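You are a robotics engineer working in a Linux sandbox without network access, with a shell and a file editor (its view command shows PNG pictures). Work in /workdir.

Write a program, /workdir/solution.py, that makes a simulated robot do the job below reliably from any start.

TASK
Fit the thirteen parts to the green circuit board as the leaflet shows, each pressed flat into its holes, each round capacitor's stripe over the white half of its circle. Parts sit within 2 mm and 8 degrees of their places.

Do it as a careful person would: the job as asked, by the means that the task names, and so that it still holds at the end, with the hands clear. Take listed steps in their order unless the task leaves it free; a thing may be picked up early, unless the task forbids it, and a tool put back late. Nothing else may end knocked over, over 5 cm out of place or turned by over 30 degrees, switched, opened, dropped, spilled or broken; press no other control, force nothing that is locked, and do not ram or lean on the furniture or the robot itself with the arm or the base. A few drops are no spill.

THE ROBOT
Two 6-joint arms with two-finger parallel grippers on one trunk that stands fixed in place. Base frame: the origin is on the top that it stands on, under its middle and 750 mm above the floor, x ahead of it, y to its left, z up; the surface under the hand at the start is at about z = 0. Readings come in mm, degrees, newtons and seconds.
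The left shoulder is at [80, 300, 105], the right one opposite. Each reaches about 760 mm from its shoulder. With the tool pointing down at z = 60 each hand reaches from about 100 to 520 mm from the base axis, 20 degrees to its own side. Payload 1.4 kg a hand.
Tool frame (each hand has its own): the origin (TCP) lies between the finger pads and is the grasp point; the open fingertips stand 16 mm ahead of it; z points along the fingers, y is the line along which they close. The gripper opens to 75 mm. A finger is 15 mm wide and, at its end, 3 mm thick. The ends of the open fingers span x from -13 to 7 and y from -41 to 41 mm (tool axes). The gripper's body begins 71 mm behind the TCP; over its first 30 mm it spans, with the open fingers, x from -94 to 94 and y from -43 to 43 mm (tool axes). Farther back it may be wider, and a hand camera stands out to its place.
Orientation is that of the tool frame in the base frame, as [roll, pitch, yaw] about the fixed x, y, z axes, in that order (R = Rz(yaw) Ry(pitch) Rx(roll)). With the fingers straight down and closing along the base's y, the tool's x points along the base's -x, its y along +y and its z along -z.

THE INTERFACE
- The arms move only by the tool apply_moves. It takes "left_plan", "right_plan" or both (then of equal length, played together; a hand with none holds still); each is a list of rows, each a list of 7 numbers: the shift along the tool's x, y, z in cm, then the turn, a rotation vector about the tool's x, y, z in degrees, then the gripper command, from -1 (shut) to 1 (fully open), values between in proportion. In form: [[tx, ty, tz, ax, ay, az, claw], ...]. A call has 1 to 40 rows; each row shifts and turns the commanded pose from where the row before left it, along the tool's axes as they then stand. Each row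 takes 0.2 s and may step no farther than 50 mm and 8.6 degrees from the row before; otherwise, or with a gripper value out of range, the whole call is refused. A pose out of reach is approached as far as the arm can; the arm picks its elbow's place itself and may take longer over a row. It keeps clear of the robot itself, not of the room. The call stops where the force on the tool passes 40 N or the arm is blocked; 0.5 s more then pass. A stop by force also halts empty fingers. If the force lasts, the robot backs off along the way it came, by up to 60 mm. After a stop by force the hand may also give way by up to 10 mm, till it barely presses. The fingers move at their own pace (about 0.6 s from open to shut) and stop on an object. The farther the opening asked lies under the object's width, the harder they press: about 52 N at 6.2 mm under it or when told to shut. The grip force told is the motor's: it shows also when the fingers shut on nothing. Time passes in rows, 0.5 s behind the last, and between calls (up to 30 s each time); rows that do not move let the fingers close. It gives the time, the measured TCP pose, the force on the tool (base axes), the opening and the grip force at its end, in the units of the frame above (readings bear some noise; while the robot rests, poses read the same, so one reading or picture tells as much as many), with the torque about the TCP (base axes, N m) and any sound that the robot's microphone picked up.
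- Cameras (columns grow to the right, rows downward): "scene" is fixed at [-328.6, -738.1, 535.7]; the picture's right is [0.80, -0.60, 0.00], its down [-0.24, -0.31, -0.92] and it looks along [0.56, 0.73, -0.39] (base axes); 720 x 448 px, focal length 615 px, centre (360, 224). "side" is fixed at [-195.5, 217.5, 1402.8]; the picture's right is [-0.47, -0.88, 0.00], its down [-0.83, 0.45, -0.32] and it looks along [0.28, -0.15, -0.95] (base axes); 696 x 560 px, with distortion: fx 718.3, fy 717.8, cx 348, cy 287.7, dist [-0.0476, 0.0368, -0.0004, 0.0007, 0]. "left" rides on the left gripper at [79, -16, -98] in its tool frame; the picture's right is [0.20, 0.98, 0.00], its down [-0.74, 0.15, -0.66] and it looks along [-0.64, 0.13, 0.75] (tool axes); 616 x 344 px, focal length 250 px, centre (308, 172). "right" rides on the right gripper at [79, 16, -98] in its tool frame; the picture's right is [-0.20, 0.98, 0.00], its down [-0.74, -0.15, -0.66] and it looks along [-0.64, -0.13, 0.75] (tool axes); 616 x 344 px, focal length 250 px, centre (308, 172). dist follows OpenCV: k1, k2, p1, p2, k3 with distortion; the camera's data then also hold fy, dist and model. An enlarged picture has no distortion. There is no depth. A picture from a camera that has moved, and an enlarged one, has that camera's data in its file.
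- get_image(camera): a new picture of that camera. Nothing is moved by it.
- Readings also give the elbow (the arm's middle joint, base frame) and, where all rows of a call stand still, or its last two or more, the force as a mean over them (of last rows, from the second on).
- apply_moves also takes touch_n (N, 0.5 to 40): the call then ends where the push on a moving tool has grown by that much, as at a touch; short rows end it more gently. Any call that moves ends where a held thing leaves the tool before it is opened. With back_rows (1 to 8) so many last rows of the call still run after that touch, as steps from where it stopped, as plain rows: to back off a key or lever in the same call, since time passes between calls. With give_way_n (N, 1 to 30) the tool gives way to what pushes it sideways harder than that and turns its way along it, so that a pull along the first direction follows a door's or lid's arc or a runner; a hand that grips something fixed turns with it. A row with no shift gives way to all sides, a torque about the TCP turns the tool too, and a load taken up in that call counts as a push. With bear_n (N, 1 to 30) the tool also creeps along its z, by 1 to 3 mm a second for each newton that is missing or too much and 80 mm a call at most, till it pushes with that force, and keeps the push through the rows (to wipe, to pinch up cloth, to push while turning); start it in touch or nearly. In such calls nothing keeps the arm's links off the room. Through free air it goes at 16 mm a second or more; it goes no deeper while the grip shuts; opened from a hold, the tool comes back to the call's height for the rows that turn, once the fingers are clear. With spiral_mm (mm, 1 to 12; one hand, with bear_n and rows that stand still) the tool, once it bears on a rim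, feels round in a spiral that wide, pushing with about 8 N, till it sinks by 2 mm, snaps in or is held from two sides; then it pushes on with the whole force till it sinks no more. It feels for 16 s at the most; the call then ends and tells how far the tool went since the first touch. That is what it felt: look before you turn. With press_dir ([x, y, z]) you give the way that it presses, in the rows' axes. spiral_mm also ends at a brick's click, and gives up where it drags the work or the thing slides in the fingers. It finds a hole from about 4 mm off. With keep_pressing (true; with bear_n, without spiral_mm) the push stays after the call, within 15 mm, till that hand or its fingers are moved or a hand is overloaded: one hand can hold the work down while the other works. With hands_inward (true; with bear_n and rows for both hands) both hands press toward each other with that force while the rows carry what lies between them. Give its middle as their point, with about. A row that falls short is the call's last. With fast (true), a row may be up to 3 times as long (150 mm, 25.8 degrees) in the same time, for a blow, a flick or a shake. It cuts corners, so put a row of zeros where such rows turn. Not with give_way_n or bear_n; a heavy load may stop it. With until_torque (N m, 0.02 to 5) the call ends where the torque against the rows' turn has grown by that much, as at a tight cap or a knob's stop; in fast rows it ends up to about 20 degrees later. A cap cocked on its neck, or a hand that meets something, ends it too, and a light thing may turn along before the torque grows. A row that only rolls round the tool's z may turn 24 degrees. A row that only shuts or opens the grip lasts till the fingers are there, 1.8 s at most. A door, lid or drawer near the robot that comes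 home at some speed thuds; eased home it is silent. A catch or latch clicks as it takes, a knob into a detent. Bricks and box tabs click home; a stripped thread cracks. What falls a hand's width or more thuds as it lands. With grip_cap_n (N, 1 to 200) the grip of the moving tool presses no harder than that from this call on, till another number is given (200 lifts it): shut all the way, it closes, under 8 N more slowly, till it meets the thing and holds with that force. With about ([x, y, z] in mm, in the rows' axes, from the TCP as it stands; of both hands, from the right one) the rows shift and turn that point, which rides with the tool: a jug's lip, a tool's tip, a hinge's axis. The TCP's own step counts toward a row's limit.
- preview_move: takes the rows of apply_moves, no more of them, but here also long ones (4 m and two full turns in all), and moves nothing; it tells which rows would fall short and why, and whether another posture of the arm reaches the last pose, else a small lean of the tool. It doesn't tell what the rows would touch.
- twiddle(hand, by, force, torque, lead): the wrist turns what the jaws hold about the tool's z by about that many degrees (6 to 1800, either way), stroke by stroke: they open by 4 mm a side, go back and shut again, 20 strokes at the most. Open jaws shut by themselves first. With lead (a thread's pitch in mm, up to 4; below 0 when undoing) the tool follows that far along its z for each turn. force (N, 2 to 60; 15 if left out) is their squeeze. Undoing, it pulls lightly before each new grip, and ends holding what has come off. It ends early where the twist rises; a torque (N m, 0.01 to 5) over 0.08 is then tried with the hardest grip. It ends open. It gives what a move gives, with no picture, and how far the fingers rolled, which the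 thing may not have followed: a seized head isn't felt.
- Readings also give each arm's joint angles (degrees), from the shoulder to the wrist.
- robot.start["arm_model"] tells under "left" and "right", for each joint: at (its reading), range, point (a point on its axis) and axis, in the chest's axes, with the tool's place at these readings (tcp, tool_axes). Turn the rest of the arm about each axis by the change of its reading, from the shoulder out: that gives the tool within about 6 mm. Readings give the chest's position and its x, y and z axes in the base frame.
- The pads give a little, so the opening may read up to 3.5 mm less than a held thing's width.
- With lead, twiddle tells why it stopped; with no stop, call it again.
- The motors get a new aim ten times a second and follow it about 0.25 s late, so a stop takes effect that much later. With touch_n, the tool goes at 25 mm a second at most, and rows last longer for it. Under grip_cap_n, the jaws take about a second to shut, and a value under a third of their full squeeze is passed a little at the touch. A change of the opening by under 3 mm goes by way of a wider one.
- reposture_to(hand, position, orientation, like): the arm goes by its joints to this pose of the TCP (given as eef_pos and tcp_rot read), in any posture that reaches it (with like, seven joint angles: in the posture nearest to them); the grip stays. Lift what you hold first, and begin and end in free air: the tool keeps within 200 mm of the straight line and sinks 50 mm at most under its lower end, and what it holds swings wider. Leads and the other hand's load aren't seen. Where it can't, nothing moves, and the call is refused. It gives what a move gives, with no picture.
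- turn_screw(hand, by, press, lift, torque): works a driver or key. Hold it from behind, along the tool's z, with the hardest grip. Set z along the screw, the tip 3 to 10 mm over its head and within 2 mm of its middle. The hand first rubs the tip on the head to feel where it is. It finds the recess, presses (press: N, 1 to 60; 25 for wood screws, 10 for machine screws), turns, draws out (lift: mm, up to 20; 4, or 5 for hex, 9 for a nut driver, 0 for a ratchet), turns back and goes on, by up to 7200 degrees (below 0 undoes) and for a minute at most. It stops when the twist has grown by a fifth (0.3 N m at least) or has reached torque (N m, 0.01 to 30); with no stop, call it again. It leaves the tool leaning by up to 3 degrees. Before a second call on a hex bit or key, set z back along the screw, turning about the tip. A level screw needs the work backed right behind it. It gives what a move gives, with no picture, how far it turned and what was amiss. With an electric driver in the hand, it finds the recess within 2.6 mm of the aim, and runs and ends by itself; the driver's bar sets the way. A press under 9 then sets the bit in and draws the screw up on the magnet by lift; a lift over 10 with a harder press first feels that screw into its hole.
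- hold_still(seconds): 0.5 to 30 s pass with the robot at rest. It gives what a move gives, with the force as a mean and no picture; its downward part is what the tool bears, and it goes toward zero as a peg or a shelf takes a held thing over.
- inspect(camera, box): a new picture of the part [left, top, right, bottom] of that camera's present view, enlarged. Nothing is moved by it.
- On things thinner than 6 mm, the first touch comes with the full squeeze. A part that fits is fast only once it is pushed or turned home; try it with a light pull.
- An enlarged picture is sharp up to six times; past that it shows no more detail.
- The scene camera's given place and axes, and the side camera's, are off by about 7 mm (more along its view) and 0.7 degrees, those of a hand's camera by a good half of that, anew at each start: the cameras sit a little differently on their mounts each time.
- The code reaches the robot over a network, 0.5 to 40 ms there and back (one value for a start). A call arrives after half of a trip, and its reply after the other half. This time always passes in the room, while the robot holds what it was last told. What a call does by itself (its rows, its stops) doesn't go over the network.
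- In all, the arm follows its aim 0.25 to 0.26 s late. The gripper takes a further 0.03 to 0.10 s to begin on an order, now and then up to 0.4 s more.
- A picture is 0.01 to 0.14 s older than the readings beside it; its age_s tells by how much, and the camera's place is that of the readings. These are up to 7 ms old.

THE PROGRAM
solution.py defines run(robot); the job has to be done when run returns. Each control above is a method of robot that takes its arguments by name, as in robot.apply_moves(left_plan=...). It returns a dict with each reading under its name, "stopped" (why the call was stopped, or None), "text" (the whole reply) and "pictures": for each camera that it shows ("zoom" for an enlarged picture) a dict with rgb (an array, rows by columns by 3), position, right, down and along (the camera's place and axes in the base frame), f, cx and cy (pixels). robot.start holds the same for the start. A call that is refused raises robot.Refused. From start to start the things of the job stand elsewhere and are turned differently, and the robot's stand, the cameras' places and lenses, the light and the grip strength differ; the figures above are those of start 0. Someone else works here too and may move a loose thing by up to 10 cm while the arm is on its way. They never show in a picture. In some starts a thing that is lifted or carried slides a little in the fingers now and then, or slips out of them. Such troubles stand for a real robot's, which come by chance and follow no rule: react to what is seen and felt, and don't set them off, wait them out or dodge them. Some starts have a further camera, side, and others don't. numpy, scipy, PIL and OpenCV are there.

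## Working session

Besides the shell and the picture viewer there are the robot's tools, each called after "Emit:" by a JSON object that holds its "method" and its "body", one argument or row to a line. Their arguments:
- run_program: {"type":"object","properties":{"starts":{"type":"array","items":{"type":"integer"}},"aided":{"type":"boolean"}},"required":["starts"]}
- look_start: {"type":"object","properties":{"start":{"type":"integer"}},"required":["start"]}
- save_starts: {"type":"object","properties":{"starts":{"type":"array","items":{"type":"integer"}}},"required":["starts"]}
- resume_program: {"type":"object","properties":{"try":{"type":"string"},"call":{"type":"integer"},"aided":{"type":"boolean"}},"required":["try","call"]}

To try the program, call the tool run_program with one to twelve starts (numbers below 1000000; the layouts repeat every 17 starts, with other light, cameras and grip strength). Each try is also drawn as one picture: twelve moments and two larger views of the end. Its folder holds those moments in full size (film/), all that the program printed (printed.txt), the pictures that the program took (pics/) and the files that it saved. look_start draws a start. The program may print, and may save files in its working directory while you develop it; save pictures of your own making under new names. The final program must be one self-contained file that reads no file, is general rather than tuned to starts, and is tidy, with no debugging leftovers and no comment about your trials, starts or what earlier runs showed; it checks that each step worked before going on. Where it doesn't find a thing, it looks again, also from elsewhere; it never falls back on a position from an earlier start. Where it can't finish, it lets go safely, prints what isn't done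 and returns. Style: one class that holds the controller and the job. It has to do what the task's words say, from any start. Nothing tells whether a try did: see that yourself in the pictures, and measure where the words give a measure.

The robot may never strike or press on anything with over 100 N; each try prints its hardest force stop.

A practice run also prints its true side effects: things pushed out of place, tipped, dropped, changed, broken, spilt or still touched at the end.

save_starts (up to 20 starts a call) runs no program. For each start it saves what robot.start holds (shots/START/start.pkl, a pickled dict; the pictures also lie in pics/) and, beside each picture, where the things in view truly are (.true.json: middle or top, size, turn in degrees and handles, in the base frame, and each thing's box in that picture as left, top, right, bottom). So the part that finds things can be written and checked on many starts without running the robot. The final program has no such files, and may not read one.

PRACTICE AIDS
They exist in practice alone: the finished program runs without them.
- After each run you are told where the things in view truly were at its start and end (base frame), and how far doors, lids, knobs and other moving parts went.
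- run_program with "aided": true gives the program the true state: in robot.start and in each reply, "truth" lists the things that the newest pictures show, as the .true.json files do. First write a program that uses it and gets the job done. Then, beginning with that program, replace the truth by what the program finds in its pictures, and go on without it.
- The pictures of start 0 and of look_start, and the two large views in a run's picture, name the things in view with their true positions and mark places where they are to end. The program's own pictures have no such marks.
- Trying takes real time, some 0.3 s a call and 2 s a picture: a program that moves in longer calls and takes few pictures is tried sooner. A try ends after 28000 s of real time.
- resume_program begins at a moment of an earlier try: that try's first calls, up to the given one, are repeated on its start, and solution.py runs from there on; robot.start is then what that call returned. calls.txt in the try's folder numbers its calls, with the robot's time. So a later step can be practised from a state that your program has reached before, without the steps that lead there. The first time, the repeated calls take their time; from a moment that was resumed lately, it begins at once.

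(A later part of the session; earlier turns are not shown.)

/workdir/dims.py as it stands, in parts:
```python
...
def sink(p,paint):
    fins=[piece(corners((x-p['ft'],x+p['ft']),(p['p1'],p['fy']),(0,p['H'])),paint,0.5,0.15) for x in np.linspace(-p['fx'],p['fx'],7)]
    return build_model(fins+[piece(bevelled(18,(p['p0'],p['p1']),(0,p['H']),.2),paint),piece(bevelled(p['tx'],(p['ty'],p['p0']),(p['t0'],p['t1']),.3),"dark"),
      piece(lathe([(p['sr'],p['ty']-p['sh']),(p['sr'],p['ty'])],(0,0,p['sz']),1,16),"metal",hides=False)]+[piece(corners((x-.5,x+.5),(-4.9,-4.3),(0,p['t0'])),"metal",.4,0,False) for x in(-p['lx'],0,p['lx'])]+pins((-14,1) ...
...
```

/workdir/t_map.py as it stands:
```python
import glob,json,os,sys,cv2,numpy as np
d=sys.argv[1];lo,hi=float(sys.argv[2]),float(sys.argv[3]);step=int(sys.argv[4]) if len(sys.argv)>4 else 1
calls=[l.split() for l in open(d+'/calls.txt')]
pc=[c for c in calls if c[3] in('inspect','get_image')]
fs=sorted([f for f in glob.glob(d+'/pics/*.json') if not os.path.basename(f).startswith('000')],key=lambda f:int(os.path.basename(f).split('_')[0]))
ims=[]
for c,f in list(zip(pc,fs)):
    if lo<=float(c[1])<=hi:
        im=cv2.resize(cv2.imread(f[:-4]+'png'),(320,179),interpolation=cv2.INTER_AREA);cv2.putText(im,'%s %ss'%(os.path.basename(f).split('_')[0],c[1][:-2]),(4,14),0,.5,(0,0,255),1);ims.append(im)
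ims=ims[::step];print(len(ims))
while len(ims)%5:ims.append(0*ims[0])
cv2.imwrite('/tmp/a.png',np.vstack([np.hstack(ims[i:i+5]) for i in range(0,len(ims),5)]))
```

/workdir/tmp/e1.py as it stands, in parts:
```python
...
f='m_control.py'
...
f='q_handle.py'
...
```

View /tmp/a.png

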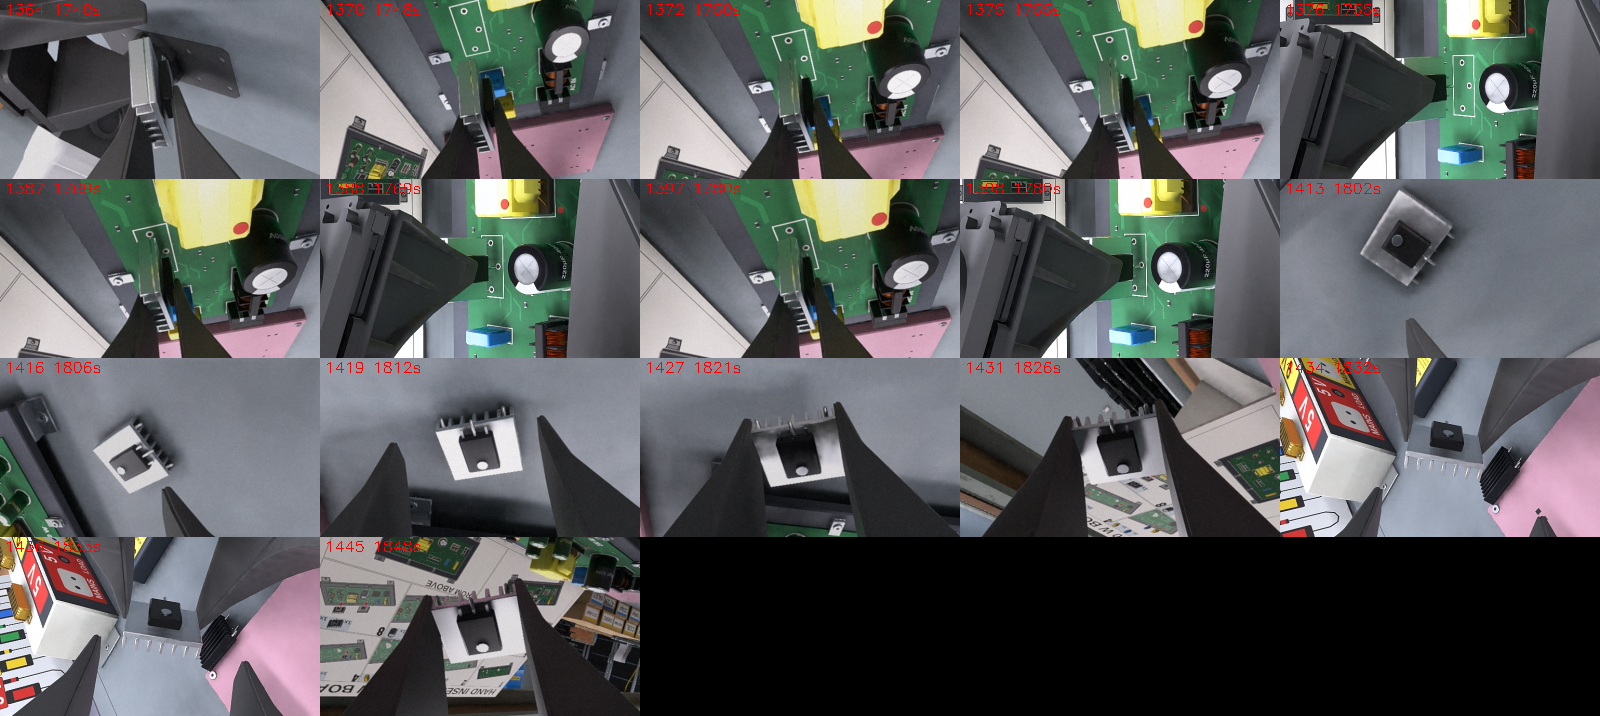

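Emit:
{"method": "run_program", "body": {
  "starts": [312,313,314,315,316,317,318,329,330,331,332,333]
}}

```text
start 312: the program ran to its end; ended at 2242 s after 1638 calls; force stops 0; side effects: none; picture: runs/047_start312/film.png
truly, at the start (base frame, mm): black mains inlet middle [229.0, 305.0, 8.0], turned -77.0 degrees; yellow film capacitor middle [36.0, 73.0, 5.0], turned -109.0 degrees; blue varistor middle [372.0, 77.0, 4.0], turned 179.0 degrees; mains choke middle [159.0, -53.0, 14.0], turned -15.0 degrees; large black capacitor middle [101.0, -48.0, 18.0], turned -36.0 degrees; silver heat sink middle [354.0, 308.0, 7.0], turned 69.0 degrees; yellow transformer middle [334.0, 152.0, 27.0], turned -80.0 degrees; black heat sink middle [130.0, -395.0, 7.0], turned 124.0 degrees; green terminal block middle [127.0, 23.0, 6.0], turned 52.0 degrees; copper rod coil middle [134.0, -182.0, 7.0], turned 163.0 degrees; small green capacitor middle [350.0, -10.0, 6.0], turned -148.0 degrees; small green capacitor middle [431.0, -313.0, 6.0], turned -54.0 degrees; small green capacitor middle [115.0, -229.0, 6.0], turned -43.0 degrees; small spares box middle [445.0, 299.0, 51.0], turned -91.0 degrees; small spares box middle [448.0, 235.0, 51.0], turned -90.0 degrees; small spares box middle [451.0, 363.0, 51.0], turned -92.0 degrees
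truly, at the end (base frame, mm): black mains inlet middle [251.0, 28.0, 27.0], turned -90.0 degrees; yellow film capacitor middle [297.0, 24.0, 29.0], turned 90.0 degrees; blue varistor middle [297.0, -6.0, 30.0], turned -90.0 degrees; mains choke middle [251.0, -8.0, 31.0], turned 89.0 degrees; large black capacitor middle [251.0, -48.0, 36.0], turned -90.0 degrees; silver heat sink middle [302.0, -46.0, 36.0], turned -90.0 degrees; yellow transformer middle [275.0, -93.0, 35.0], turned -90.0 degrees; black heat sink middle [306.0, -132.0, 36.0], turned -90.0 degrees; green terminal block middle [301.0, -170.0, 27.0], turned -90.0 degrees; copper rod coil middle [269.0, -160.0, 31.0], turned -91.0 degrees; small green capacitor middle [241.0, -131.0, 32.0], turned -90.0 degrees; small green capacitor middle [241.0, -160.0, 32.0], turned -90.0 degrees; small green capacitor middle [269.0, -131.0, 32.0], turned -90.0 degrees; yellow-label adapter lead middle [249.0, -581.0, 4.0]; yellow-label wall adapter middle [346.0, -554.0, 13.0], turned -94.0 degrees; yellow-ring barrel plug middle [352.0, -613.0, 6.0], turned -94.0 degrees
878 s: the choke is not where it was
2010 s: the right fingers did not get to their place
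All parts are fitted.

start 313: the program ran to its end; ended at 1852 s after 1392 calls; force stops 0; side effects: none; picture: runs/047_start313/film.png
truly, at the start (base frame, mm): black mains inlet middle [88.0, -13.0, 8.0], turned 130.0 degrees; yellow film capacitor middle [145.0, 179.0, 5.0], turned -111.0 degrees; blue varistor middle [38.0, 166.0, 4.0], turned 163.0 degrees; mains choke middle [169.0, 91.0, 14.0], turned 61.0 degrees; large black capacitor middle [128.0, 376.0, 18.0], turned 104.0 degrees; silver heat sink middle [365.0, 147.0, 8.0], turned 55.0 degrees; yellow transformer middle [347.0, 396.0, 17.0], turned -134.0 degrees; black heat sink middle [147.0, -57.0, 7.0], turned -71.0 degrees; green terminal block middle [7.0, -160.0, 6.0], turned 121.0 degrees; copper rod coil middle [296.0, -340.0, 7.0], turned 42.0 degrees; small green capacitor middle [481.0, -214.0, 6.0], turned 95.0 degrees; small green capacitor middle [178.0, -71.0, 6.0], turned -162.0 degrees; small green capacitor middle [186.0, -159.0, 25.0], turned 46.0 degrees; small spares box middle [448.0, 335.0, 51.0], turned -90.0 degrees; small spares box middle [445.0, 335.0, 17.0], turned -92.0 degrees; small spares box middle [445.0, 399.0, 51.0], turned -91.0 degrees
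truly, at the end (base frame, mm): black mains inlet middle [251.0, 128.0, 27.0], turned -90.0 degrees; yellow film capacitor middle [297.0, 124.0, 29.0], turned -89.0 degrees; blue varistor middle [297.0, 94.0, 30.0], turned 90.0 degrees; mains choke middle [251.0, 92.0, 31.0], turned 90.0 degrees; large black capacitor middle [251.0, 52.0, 36.0], turned -90.0 degrees; silver heat sink middle [302.0, 54.0, 36.0], turned -89.0 degrees; yellow transformer middle [275.0, 7.0, 35.0], turned -90.0 degrees; black heat sink middle [306.0, -32.0, 36.0], turned -90.0 degrees; green terminal block middle [301.0, -70.0, 27.0], turned -90.0 degrees; copper rod coil middle [269.0, -60.0, 31.0], turned 91.0 degrees; small green capacitor middle [241.0, -60.0, 32.0], turned -90.0 degrees; small green capacitor middle [269.0, -31.0, 32.0], turned -91.0 degrees; small green capacitor middle [241.0, -31.0, 32.0], turned -90.0 degrees; yellow-label adapter lead middle [249.0, -481.0, 4.0]; yellow-label wall adapter middle [346.0, -454.0, 13.0], turned -94.0 degrees; red-label wall adapter middle [346.0, -589.0, 13.0], turned -87.0 degrees
433 s: no free way for the left arm
680 s: the right arm was stopped
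693 s: the left fingers did not get to their place
All parts are fitted.

start 314: the program ran to its end; ended at 1853 s after 1404 calls; force stops 0; side effects: none; picture: runs/047_start314/film.png
truly, at the start (base frame, mm): black mains inlet middle [137.0, 632.0, 8.0], turned 164.0 degrees; yellow film capacitor middle [208.0, 751.0, 5.0], turned 27.0 degrees; blue varistor middle [353.0, 368.0, 4.0], turned -102.0 degrees; mains choke middle [119.0, 583.0, 14.0], turned -88.0 degrees; large black capacitor middle [115.0, 385.0, 18.0], turned 12.0 degrees; silver heat sink middle [268.0, 608.0, 21.0], turned -21.0 degrees; yellow transformer middle [313.0, 697.0, 17.0], turned -156.0 degrees; black heat sink middle [137.0, 204.0, 7.0], turned -65.0 degrees; green terminal block middle [153.0, -55.0, 6.0], turned 54.0 degrees; copper rod coil middle [495.0, 7.0, 7.0], turned 84.0 degrees; small green capacitor middle [105.0, 149.0, 6.0], turned 156.0 degrees; small green capacitor middle [448.0, 80.0, 6.0], turned 38.0 degrees; small green capacitor middle [22.0, 99.0, 6.0], turned -71.0 degrees; leaflet middle [503.0, 338.0, 133.0], turned -89.0 degrees; red-label wall adapter middle [346.0, -289.0, 13.0], turned -87.0 degrees; yellow-ring barrel plug middle [352.0, -213.0, 6.0], turned -94.0 degrees
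truly, at the end (base frame, mm): black mains inlet middle [251.0, 428.0, 27.0], turned -90.0 degrees; yellow film capacitor middle [297.0, 424.0, 29.0], turned 90.0 degrees; blue varistor middle [297.0, 394.0, 30.0], turned -90.0 degrees; mains choke middle [251.0, 392.0, 31.0], turned 90.0 degrees; large black capacitor middle [251.0, 352.0, 36.0], turned -90.0 degrees; silver heat sink middle [302.0, 354.0, 36.0], turned -89.0 degrees; yellow transformer middle [275.0, 307.0, 35.0], turned -90.0 degrees; black heat sink middle [306.0, 268.0, 36.0], turned -90.0 degrees; green terminal block middle [301.0, 230.0, 27.0], turned -90.0 degrees; copper rod coil middle [269.0, 240.0, 31.0], turned -90.0 degrees; small green capacitor middle [269.0, 269.0, 32.0], turned -88.0 degrees; small green capacitor middle [241.0, 269.0, 32.0], turned -90.0 degrees; small green capacitor middle [241.0, 240.0, 32.0], turned -89.0 degrees; small spares box middle [448.0, 635.0, 51.0], turned -90.0 degrees; small spares box middle [445.0, 635.0, 17.0], turned -92.0 degrees; red-label wall adapter middle [346.0, -289.0, 13.0], turned -87.0 degrees
1410 s: no free way for the left arm
1410 s: no free way for the left arm
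1520 s: the silver heat sink has left the left fingers
All parts are fitted.

start 315: the program ran to its end; ended at 1638 s after 1288 calls; force stops 0; side effects: none; picture: runs/047_start315/film.png
truly, at the start (base frame, mm): black mains inlet middle [79.0, 103.0, 8.0], turned -166.0 degrees; yellow film capacitor middle [347.0, 284.0, 19.0], turned 141.0 degrees; blue varistor middle [194.0, 379.0, 4.0], turned 155.0 degrees; mains choke middle [170.0, 136.0, 14.0], turned -97.0 degrees; large black capacitor middle [135.0, 45.0, 18.0], turned 64.0 degrees; silver heat sink middle [149.0, 275.0, 7.0], turned -72.0 degrees; yellow transformer middle [242.0, 440.0, 17.0], turned -64.0 degrees; black heat sink middle [303.0, -114.0, 18.0], turned 21.0 degrees; green terminal block middle [358.0, -181.0, 20.0], turned 145.0 degrees; copper rod coil middle [222.0, -172.0, 23.0], turned -180.0 degrees; small green capacitor middle [231.0, -374.0, 6.0], turned 159.0 degrees; small green capacitor middle [182.0, 45.0, 6.0], turned 154.0 degrees; small green capacitor middle [142.0, -57.0, 6.0], turned -28.0 degrees; small spares box middle [448.0, 335.0, 51.0], turned -90.0 degrees; small spares box middle [445.0, 335.0, 17.0], turned -92.0 degrees; small spares box middle [445.0, 399.0, 51.0], turned -91.0 degrees
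truly, at the end (base frame, mm): black mains inlet middle [251.0, 128.0, 27.0], turned -91.0 degrees; yellow film capacitor middle [297.0, 124.0, 29.0], turned -91.0 degrees; blue varistor middle [297.0, 94.0, 30.0], turned -90.0 degrees; mains choke middle [251.0, 92.0, 31.0], turned -90.0 degrees; large black capacitor middle [251.0, 52.0, 36.0], turned -88.0 degrees; silver heat sink middle [302.0, 54.0, 36.0], turned -89.0 degrees; yellow transformer middle [275.0, 7.0, 35.0], turned -90.0 degrees; black heat sink middle [306.0, -32.0, 36.0], turned -90.0 degrees; green terminal block middle [301.0, -70.0, 27.0], turned -90.0 degrees; copper rod coil middle [269.0, -60.0, 31.0], turned -90.0 degrees; small green capacitor middle [241.0, -60.0, 32.0], turned -89.0 degrees; small green capacitor middle [269.0, -31.0, 32.0], turned -90.0 degrees; small green capacitor middle [241.0, -31.0, 32.0], turned -89.0 degrees; yellow-label adapter lead middle [249.0, -481.0, 4.0]; red-label wall adapter middle [346.0, -589.0, 13.0], turned -87.0 degrees; yellow-label wall adapter middle [346.0, -454.0, 13.0], turned -94.0 degrees
1413 s: the left fingers did not get to their place
All parts are fitted.

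start 316: the program ran to its end; ended at 2045 s after 1555 calls; force stops 0; side effects: none; picture: runs/047_start316/film.png
truly, at the start (base frame, mm): black mains inlet middle [340.0, 326.0, 8.0], turned -124.0 degrees; yellow film capacitor middle [317.0, 414.0, 19.0], turned -84.0 degrees; blue varistor middle [375.0, 299.0, 4.0], turned 92.0 degrees; mains choke middle [172.0, 559.0, 14.0], turned -29.0 degrees; large black capacitor middle [123.0, 198.0, 18.0], turned -42.0 degrees; silver heat sink middle [183.0, 308.0, 7.0], turned -81.0 degrees; yellow transformer middle [299.0, 571.0, 17.0], turned 75.0 degrees; black heat sink middle [364.0, 140.0, 7.0], turned 43.0 degrees; green terminal block middle [258.0, -214.0, 6.0], turned 73.0 degrees; copper rod coil middle [104.0, 65.0, 7.0], turned 162.0 degrees; small green capacitor middle [62.0, 96.0, 6.0], turned -36.0 degrees; small green capacitor middle [411.0, -91.0, 6.0], turned -53.0 degrees; small green capacitor middle [167.0, 110.0, 6.0], turned 17.0 degrees; yellow-label wall adapter middle [346.0, -304.0, 13.0], turned -94.0 degrees; leaflet middle [505.0, 226.0, 133.0], turned -90.0 degrees; yellow-ring barrel plug middle [352.0, -363.0, 6.0], turned -94.0 degrees
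truly, at the end (base frame, mm): black mains inlet middle [251.0, 278.0, 27.0], turned -89.0 degrees; yellow film capacitor middle [297.0, 274.0, 29.0], turned -89.0 degrees; blue varistor middle [297.0, 244.0, 30.0], turned -90.0 degrees; mains choke middle [251.0, 242.0, 31.0], turned -90.0 degrees; large black capacitor middle [251.0, 202.0, 36.0], turned -90.0 degrees; silver heat sink middle [302.0, 204.0, 36.0], turned -90.0 degrees; yellow transformer middle [275.0, 157.0, 35.0], turned -91.0 degrees; black heat sink middle [306.0, 118.0, 36.0], turned -91.0 degrees; green terminal block middle [301.0, 80.0, 27.0], turned -89.0 degrees; copper rod coil middle [269.0, 90.0, 31.0], turned 91.0 degrees; small green capacitor middle [269.0, 119.0, 32.0], turned -90.0 degrees; small green capacitor middle [241.0, 90.0, 32.0], turned -90.0 degrees; small green capacitor middle [241.0, 119.0, 32.0], turned -90.0 degrees; red-label wall adapter middle [346.0, -439.0, 13.0], turned -87.0 degrees; yellow-label adapter lead middle [249.0, -331.0, 4.0]; yellow-ring barrel plug middle [352.0, -363.0, 6.0], turned -94.0 degrees
1681 s: the left fingers did not get to their place
1733 s: the left fingers did not get to their place
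All parts are fitted.

start 317: the program ran to its end; ended at 1874 s after 1439 calls; force stops 0; side effects: none; picture: runs/047_start317/film.png
truly, at the start (base frame, mm): black mains inlet middle [238.0, 512.0, 8.0], turned 37.0 degrees; yellow film capacitor middle [129.0, 125.0, 5.0], turned 91.0 degrees; blue varistor middle [368.0, 233.0, 4.0], turned -146.0 degrees; mains choke middle [233.0, 273.0, 12.0], turned 71.0 degrees; large black capacitor middle [331.0, 473.0, 18.0], turned 170.0 degrees; silver heat sink middle [369.0, 282.0, 10.0], turned -71.0 degrees; yellow transformer middle [362.0, 71.0, 17.0], turned 94.0 degrees; black heat sink middle [279.0, -20.0, 14.0], turned 180.0 degrees; green terminal block middle [233.0, -278.0, 6.0], turned -54.0 degrees; copper rod coil middle [68.0, -39.0, 7.0], turned -122.0 degrees; small green capacitor middle [257.0, -115.0, 20.0], turned -171.0 degrees; small green capacitor middle [168.0, 168.0, 6.0], turned -160.0 degrees; small green capacitor middle [112.0, -212.0, 6.0], turned -71.0 degrees; yellow-label wall adapter middle [346.0, -354.0, 13.0], turned -94.0 degrees; leaflet middle [507.0, 176.0, 133.0], turned -89.0 degrees; small spares box middle [448.0, 435.0, 51.0], turned -90.0 degrees
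truly, at the end (base frame, mm): black mains inlet middle [251.0, 228.0, 27.0], turned -90.0 degrees; yellow film capacitor middle [297.0, 224.0, 29.0], turned -90.0 degrees; blue varistor middle [297.0, 194.0, 30.0], turned -89.0 degrees; mains choke middle [251.0, 192.0, 31.0], turned 90.0 degrees; large black capacitor middle [251.0, 152.0, 36.0], turned -89.0 degrees; silver heat sink middle [302.0, 154.0, 36.0], turned -89.0 degrees; yellow transformer middle [275.0, 107.0, 35.0], turned -90.0 degrees; black heat sink middle [306.0, 68.0, 36.0], turned -90.0 degrees; green terminal block middle [301.0, 30.0, 27.0], turned -89.0 degrees; copper rod coil middle [269.0, 40.0, 31.0], turned -91.0 degrees; small green capacitor middle [269.0, 69.0, 32.0], turned -89.0 degrees; small green capacitor middle [241.0, 69.0, 32.0], turned -91.0 degrees; small green capacitor middle [241.0, 40.0, 32.0], turned -88.0 degrees; red-label wall adapter middle [346.0, -489.0, 13.0], turned -87.0 degrees; yellow-label adapter lead middle [249.0, -381.0, 4.0]; yellow-ring barrel plug middle [352.0, -413.0, 6.0], turned -94.0 degrees
813 s: the right fingers missed the choke
840 s: the right fingers missed the choke
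867 s: the right fingers missed the choke
893 s: the right fingers missed the choke
1031 s: the small capacitor is not where it was
All parts are fitted.

start 318: the program ran to its end; ended at 1835 s after 1388 calls; force stops 0; side effects: none; picture: runs/047_start318/film.png
truly, at the start (base frame, mm): black mains inlet middle [170.0, 122.0, 8.0], turned 178.0 degrees; yellow film capacitor middle [173.0, 40.0, 5.0], turned 93.0 degrees; blue varistor middle [184.0, 430.0, 4.0], turned -115.0 degrees; mains choke middle [136.0, -38.0, 14.0], turned 25.0 degrees; large black capacitor middle [26.0, 166.0, 18.0], turned -123.0 degrees; silver heat sink middle [305.0, 420.0, 7.0], turned -60.0 degrees; yellow transformer middle [121.0, 190.0, 17.0], turned 51.0 degrees; black heat sink middle [111.0, 74.0, 7.0], turned -7.0 degrees; green terminal block middle [199.0, -62.0, 9.0], turned -67.0 degrees; copper rod coil middle [392.0, -247.0, 7.0], turned -125.0 degrees; small green capacitor middle [188.0, -177.0, 25.0], turned -37.0 degrees; small green capacitor middle [397.0, -317.0, 6.0], turned -179.0 degrees; small green capacitor middle [100.0, -161.0, 6.0], turned -93.0 degrees; small spares box middle [448.0, 335.0, 51.0], turned -90.0 degrees; small spares box middle [445.0, 335.0, 17.0], turned -92.0 degrees; small spares box middle [445.0, 399.0, 51.0], turned -91.0 degrees
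truly, at the end (base frame, mm): black mains inlet middle [251.0, 128.0, 27.0], turned -91.0 degrees; yellow film capacitor middle [297.0, 124.0, 29.0], turned -90.0 degrees; blue varistor middle [297.0, 94.0, 30.0], turned 90.0 degrees; mains choke middle [251.0, 92.0, 31.0], turned -90.0 degrees; large black capacitor middle [251.0, 52.0, 36.0], turned -90.0 degrees; silver heat sink middle [302.0, 54.0, 36.0], turned -91.0 degrees; yellow transformer middle [275.0, 7.0, 35.0], turned -90.0 degrees; black heat sink middle [306.0, -32.0, 36.0], turned -90.0 degrees; green terminal block middle [301.0, -70.0, 27.0], turned -91.0 degrees; copper rod coil middle [269.0, -60.0, 31.0], turned 89.0 degrees; small green capacitor middle [269.0, -31.0, 32.0], turned -90.0 degrees; small green capacitor middle [241.0, -60.0, 32.0], turned -89.0 degrees; small green capacitor middle [241.0, -31.0, 32.0], turned -90.0 degrees; yellow-label adapter lead middle [249.0, -481.0, 4.0]; red-label wall adapter middle [346.0, -589.0, 13.0], turned -87.0 degrees; yellow-label wall adapter middle [346.0, -454.0, 13.0], turned -94.0 degrees
1461 s: no free way for the right arm
1463 s: no free way for the left arm
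All parts are fitted.

start 329: the program ran to its end; ended at 2290 s after 1661 calls; force stops 0; side effects: none; picture: runs/047_start329/film.png
truly, at the start (base frame, mm): black mains inlet middle [229.0, 305.0, 8.0], turned -77.0 degrees; yellow film capacitor middle [36.0, 73.0, 5.0], turned -109.0 degrees; blue varistor middle [372.0, 77.0, 4.0], turned 179.0 degrees; mains choke middle [159.0, -53.0, 14.0], turned -15.0 degrees; large black capacitor middle [101.0, -48.0, 18.0], turned -36.0 degrees; silver heat sink middle [354.0, 308.0, 7.0], turned 69.0 degrees; yellow transformer middle [334.0, 152.0, 27.0], turned -80.0 degrees; black heat sink middle [130.0, -395.0, 7.0], turned 124.0 degrees; green terminal block middle [127.0, 23.0, 6.0], turned 52.0 degrees; copper rod coil middle [134.0, -182.0, 7.0], turned 163.0 degrees; small green capacitor middle [350.0, -10.0, 6.0], turned -148.0 degrees; small green capacitor middle [431.0, -313.0, 6.0], turned -54.0 degrees; small green capacitor middle [115.0, -229.0, 6.0], turned -43.0 degrees; small spares box middle [445.0, 299.0, 51.0], turned -91.0 degrees; small spares box middle [448.0, 235.0, 51.0], turned -90.0 degrees; small spares box middle [451.0, 363.0, 51.0], turned -92.0 degrees
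truly, at the end (base frame, mm): black mains inlet middle [251.0, 28.0, 27.0], turned -90.0 degrees; yellow film capacitor middle [297.0, 24.0, 29.0], turned 91.0 degrees; blue varistor middle [297.0, -6.0, 30.0], turned -90.0 degrees; mains choke middle [251.0, -8.0, 31.0], turned 90.0 degrees; large black capacitor middle [251.0, -48.0, 36.0], turned -89.0 degrees; silver heat sink middle [302.0, -46.0, 36.0], turned -90.0 degrees; yellow transformer middle [275.0, -93.0, 35.0], turned -90.0 degrees; black heat sink middle [306.0, -132.0, 36.0], turned -90.0 degrees; green terminal block middle [301.0, -170.0, 27.0], turned -90.0 degrees; copper rod coil middle [269.0, -160.0, 31.0], turned 89.0 degrees; small green capacitor middle [241.0, -131.0, 32.0], turned -92.0 degrees; small green capacitor middle [241.0, -160.0, 32.0], turned -90.0 degrees; small green capacitor middle [269.0, -131.0, 32.0], turned -91.0 degrees; yellow-label adapter lead middle [249.0, -581.0, 4.0]; yellow-label wall adapter middle [346.0, -554.0, 13.0], turned -94.0 degrees; yellow-ring barrel plug middle [352.0, -613.0, 6.0], turned -94.0 degrees
990 s: the right fingers did not get to their place
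1096 s: no free way for the right arm
1253 s: no free way for the right arm
2047 s: the black heat sink has left the right fingers
2124 s: the left fingers did not get to their place
2140 s: the left fingers did not get to their place
All parts are fitted.

start 330: the program ran to its end; ended at 1709 s after 1315 calls; force stops 0; side effects: none; picture: runs/047_start330/film.png
truly, at the start (base frame, mm): black mains inlet middle [88.0, -13.0, 8.0], turned 130.0 degrees; yellow film capacitor middle [145.0, 179.0, 5.0], turned -111.0 degrees; blue varistor middle [38.0, 166.0, 4.0], turned 163.0 degrees; mains choke middle [169.0, 91.0, 14.0], turned 61.0 degrees; large black capacitor middle [128.0, 376.0, 18.0], turned 104.0 degrees; silver heat sink middle [365.0, 147.0, 8.0], turned 55.0 degrees; yellow transformer middle [347.0, 396.0, 17.0], turned -134.0 degrees; black heat sink middle [147.0, -57.0, 7.0], turned -71.0 degrees; green terminal block middle [7.0, -160.0, 6.0], turned 121.0 degrees; copper rod coil middle [296.0, -340.0, 7.0], turned 42.0 degrees; small green capacitor middle [481.0, -214.0, 6.0], turned 95.0 degrees; small green capacitor middle [178.0, -71.0, 6.0], turned -162.0 degrees; small green capacitor middle [186.0, -159.0, 25.0], turned 46.0 degrees; small spares box middle [448.0, 335.0, 51.0], turned -90.0 degrees; small spares box middle [445.0, 335.0, 17.0], turned -92.0 degrees; small spares box middle [445.0, 399.0, 51.0], turned -91.0 degrees
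truly, at the end (base frame, mm): black mains inlet middle [251.0, 128.0, 27.0], turned -90.0 degrees; yellow film capacitor middle [297.0, 124.0, 29.0], turned -89.0 degrees; blue varistor middle [297.0, 94.0, 30.0], turned -91.0 degrees; mains choke middle [251.0, 92.0, 31.0], turned 90.0 degrees; large black capacitor middle [251.0, 52.0, 36.0], turned -89.0 degrees; silver heat sink middle [302.0, 54.0, 36.0], turned -89.0 degrees; yellow transformer middle [275.0, 7.0, 35.0], turned -90.0 degrees; black heat sink middle [306.0, -32.0, 36.0], turned -91.0 degrees; green terminal block middle [301.0, -70.0, 27.0], turned -91.0 degrees; copper rod coil middle [269.0, -60.0, 31.0], turned -91.0 degrees; small green capacitor middle [241.0, -60.0, 32.0], turned -90.0 degrees; small green capacitor middle [269.0, -31.0, 32.0], turned -90.0 degrees; small green capacitor middle [241.0, -31.0, 32.0], turned -90.0 degrees; yellow-label adapter lead middle [249.0, -481.0, 4.0]; yellow-label wall adapter middle [346.0, -454.0, 13.0], turned -94.0 degrees; yellow-ring barrel plug middle [352.0, -513.0, 6.0], turned -94.0 degrees
433 s: no free way for the left arm
433 s: no free way for the left arm
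433 s: no free way for the left arm
433 s: no free way for the left arm
1324 s: no free way for the left arm
1324 s: no free way for the left arm
1324 s: no free way for the left arm
1336 s: the left arm fell short
1336 s: no free way for the left arm
All parts are fitted.

start 331: the program ran to its end; ended at 1916 s after 1452 calls; force stops 0; side effects: none; picture: runs/047_start331/film.png
truly, at the start (base frame, mm): black mains inlet middle [137.0, 632.0, 8.0], turned 164.0 degrees; yellow film capacitor middle [208.0, 751.0, 5.0], turned 27.0 degrees; blue varistor middle [353.0, 368.0, 4.0], turned -102.0 degrees; mains choke middle [119.0, 583.0, 14.0], turned -88.0 degrees; large black capacitor middle [115.0, 385.0, 18.0], turned 12.0 degrees; silver heat sink middle [268.0, 608.0, 21.0], turned -21.0 degrees; yellow transformer middle [313.0, 697.0, 17.0], turned -156.0 degrees; black heat sink middle [137.0, 204.0, 7.0], turned -65.0 degrees; green terminal block middle [153.0, -55.0, 6.0], turned 54.0 degrees; copper rod coil middle [495.0, 7.0, 7.0], turned 84.0 degrees; small green capacitor middle [105.0, 149.0, 6.0], turned 156.0 degrees; small green capacitor middle [448.0, 80.0, 6.0], turned 38.0 degrees; small green capacitor middle [22.0, 99.0, 6.0], turned -71.0 degrees; leaflet middle [503.0, 338.0, 133.0], turned -89.0 degrees; red-label wall adapter middle [346.0, -289.0, 13.0], turned -87.0 degrees; yellow-ring barrel plug middle [352.0, -213.0, 6.0], turned -94.0 degrees
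truly, at the end (base frame, mm): black mains inlet middle [251.0, 428.0, 27.0], turned -90.0 degrees; yellow film capacitor middle [297.0, 424.0, 29.0], turned 91.0 degrees; blue varistor middle [297.0, 394.0, 30.0], turned -90.0 degrees; mains choke middle [251.0, 392.0, 31.0], turned -90.0 degrees; large black capacitor middle [251.0, 352.0, 36.0], turned -89.0 degrees; silver heat sink middle [302.0, 354.0, 36.0], turned -90.0 degrees; yellow transformer middle [275.0, 307.0, 35.0], turned -90.0 degrees; black heat sink middle [306.0, 268.0, 36.0], turned -90.0 degrees; green terminal block middle [301.0, 230.0, 27.0], turned -91.0 degrees; copper rod coil middle [269.0, 240.0, 31.0], turned -91.0 degrees; small green capacitor middle [269.0, 269.0, 32.0], turned -89.0 degrees; small green capacitor middle [241.0, 269.0, 32.0], turned -89.0 degrees; small green capacitor middle [241.0, 240.0, 32.0], turned -90.0 degrees; small spares box middle [448.0, 635.0, 51.0], turned -90.0 degrees; small spares box middle [445.0, 635.0, 17.0], turned -92.0 degrees; small spares box middle [445.0, 699.0, 51.0], turned -91.0 degrees
836 s: the left fingers missed the coil
864 s: the left fingers missed the coil
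897 s: the left fingers missed the coil
931 s: the left fingers missed the coil
All parts are fitted.

start 332: the program ran to its end; ended at 1703 s after 1297 calls; force stops 0; side effects: none; picture: runs/047_start332/film.png
truly, at the start (base frame, mm): black mains inlet middle [79.0, 103.0, 8.0], turned -166.0 degrees; yellow film capacitor middle [347.0, 284.0, 19.0], turned 141.0 degrees; blue varistor middle [194.0, 379.0, 4.0], turned 155.0 degrees; mains choke middle [170.0, 136.0, 14.0], turned -97.0 degrees; large black capacitor middle [135.0, 45.0, 18.0], turned 64.0 degrees; silver heat sink middle [149.0, 275.0, 7.0], turned -72.0 degrees; yellow transformer middle [242.0, 440.0, 17.0], turned -64.0 degrees; black heat sink middle [303.0, -114.0, 18.0], turned 21.0 degrees; green terminal block middle [358.0, -181.0, 20.0], turned 145.0 degrees; copper rod coil middle [222.0, -172.0, 23.0], turned -180.0 degrees; small green capacitor middle [231.0, -374.0, 6.0], turned 159.0 degrees; small green capacitor middle [182.0, 45.0, 6.0], turned 154.0 degrees; small green capacitor middle [142.0, -57.0, 6.0], turned -28.0 degrees; small spares box middle [448.0, 335.0, 51.0], turned -90.0 degrees; small spares box middle [445.0, 335.0, 17.0], turned -92.0 degrees; small spares box middle [445.0, 399.0, 51.0], turned -91.0 degrees
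truly, at the end (base frame, mm): black mains inlet middle [251.0, 128.0, 27.0], turned -90.0 degrees; yellow film capacitor middle [297.0, 124.0, 29.0], turned -89.0 degrees; blue varistor middle [297.0, 94.0, 30.0], turned 90.0 degrees; mains choke middle [251.0, 92.0, 31.0], turned -90.0 degrees; large black capacitor middle [251.0, 52.0, 36.0], turned -90.0 degrees; silver heat sink middle [302.0, 54.0, 36.0], turned -90.0 degrees; yellow transformer middle [275.0, 7.0, 35.0], turned -90.0 degrees; black heat sink middle [306.0, -32.0, 36.0], turned -90.0 degrees; green terminal block middle [301.0, -70.0, 27.0], turned -90.0 degrees; copper rod coil middle [269.0, -60.0, 31.0], turned -91.0 degrees; small green capacitor middle [241.0, -60.0, 32.0], turned -89.0 degrees; small green capacitor middle [269.0, -31.0, 32.0], turned -90.0 degrees; small green capacitor middle [241.0, -31.0, 32.0], turned -91.0 degrees; yellow-label adapter lead middle [249.0, -481.0, 4.0]; red-label wall adapter middle [346.0, -589.0, 13.0], turned -87.0 degrees; yellow-label wall adapter middle [346.0, -454.0, 13.0], turned -94.0 degrees
All parts are fitted.

start 333: the program ran to its end; ended at 1760 s after 1362 calls; force stops 0; side effects: none; picture: runs/047_start333/film.png
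truly, at the start (base frame, mm): black mains inlet middle [340.0, 326.0, 8.0], turned -124.0 degrees; yellow film capacitor middle [317.0, 414.0, 19.0], turned -84.0 degrees; blue varistor middle [375.0, 299.0, 4.0], turned 92.0 degrees; mains choke middle [172.0, 559.0, 14.0], turned -29.0 degrees; large black capacitor middle [123.0, 198.0, 18.0], turned -42.0 degrees; silver heat sink middle [183.0, 308.0, 7.0], turned -81.0 degrees; yellow transformer middle [299.0, 571.0, 17.0], turned 75.0 degrees; black heat sink middle [364.0, 140.0, 7.0], turned 43.0 degrees; green terminal block middle [258.0, -214.0, 6.0], turned 73.0 degrees; copper rod coil middle [104.0, 65.0, 7.0], turned 162.0 degrees; small green capacitor middle [62.0, 96.0, 6.0], turned -36.0 degrees; small green capacitor middle [411.0, -91.0, 6.0], turned -53.0 degrees; small green capacitor middle [167.0, 110.0, 6.0], turned 17.0 degrees; yellow-label wall adapter middle [346.0, -304.0, 13.0], turned -94.0 degrees; leaflet middle [505.0, 226.0, 133.0], turned -90.0 degrees; yellow-ring barrel plug middle [352.0, -363.0, 6.0], turned -94.0 degrees
truly, at the end (base frame, mm): black mains inlet middle [251.0, 278.0, 27.0], turned -90.0 degrees; yellow film capacitor middle [297.0, 274.0, 29.0], turned -89.0 degrees; blue varistor middle [297.0, 244.0, 30.0], turned -90.0 degrees; mains choke middle [251.0, 242.0, 31.0], turned 90.0 degrees; large black capacitor middle [251.0, 202.0, 36.0], turned -89.0 degrees; silver heat sink middle [302.0, 204.0, 36.0], turned -89.0 degrees; yellow transformer middle [275.0, 157.0, 35.0], turned -90.0 degrees; black heat sink middle [306.0, 118.0, 36.0], turned -90.0 degrees; green terminal block middle [301.0, 80.0, 27.0], turned -91.0 degrees; copper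 rod coil middle [269.0, 90.0, 31.0], turned 89.0 degrees; small green capacitor middle [241.0, 119.0, 32.0], turned -90.0 degrees; small green capacitor middle [241.0, 90.0, 32.0], turned -90.0 degrees; small green capacitor middle [269.0, 119.0, 32.0], turned -94.0 degrees; red-label wall adapter middle [346.0, -439.0, 13.0], turned -87.0 degrees; yellow-label adapter lead middle [249.0, -331.0, 4.0]; small spares box middle [445.0, 549.0, 51.0], turned -91.0 degrees
1452 s: the left fingers did not get to their place
All parts are fitted.
```

```bash
cd /workdir
python3 t_map.py runs/047_start329 380 2290 17; cp /tmp/a.png /tmp/a329.png; python3 t_map.py runs/047_start312 380 2242 17; cp /tmp/a.png /tmp/a312.png; python3 t_map.py runs/047_start313 655 700 1; cp /tmp/a.png /tmp/a313.png; awk '$2>668 && $2<686' runs/047_start313/calls.txt | cut -c1-40 | tr '\n' ';'
python3 - <<'E'
import cv2,glob,numpy as np
fs=sorted(glob.glob('/workdir/runs/047_start333/pics/*_zoom.png'),key=lambda f:int(f.split('/')[-1].split('_')[0]))[-14:]
ims=[cv2.resize(cv2.imread(f),(500,279)) for f in (fs[0],fs[2],fs[4],fs[6],fs[8],fs[12])]
cv2.imwrite('/tmp/a333.png',np.vstack([np.hstack(ims[:3]),np.hstack(ims[3:])]))
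E
cmp solution.py final_046.py && cmp solution.py runs/047_start333/solution.py && echo same
```

```text
19
18
1
547 672.2 s apply_moves;548 672.9 s reposture_to;549 678.9 s apply_moves;550 679.6 s reposture_to;551 684.0 s preview_move;same
```

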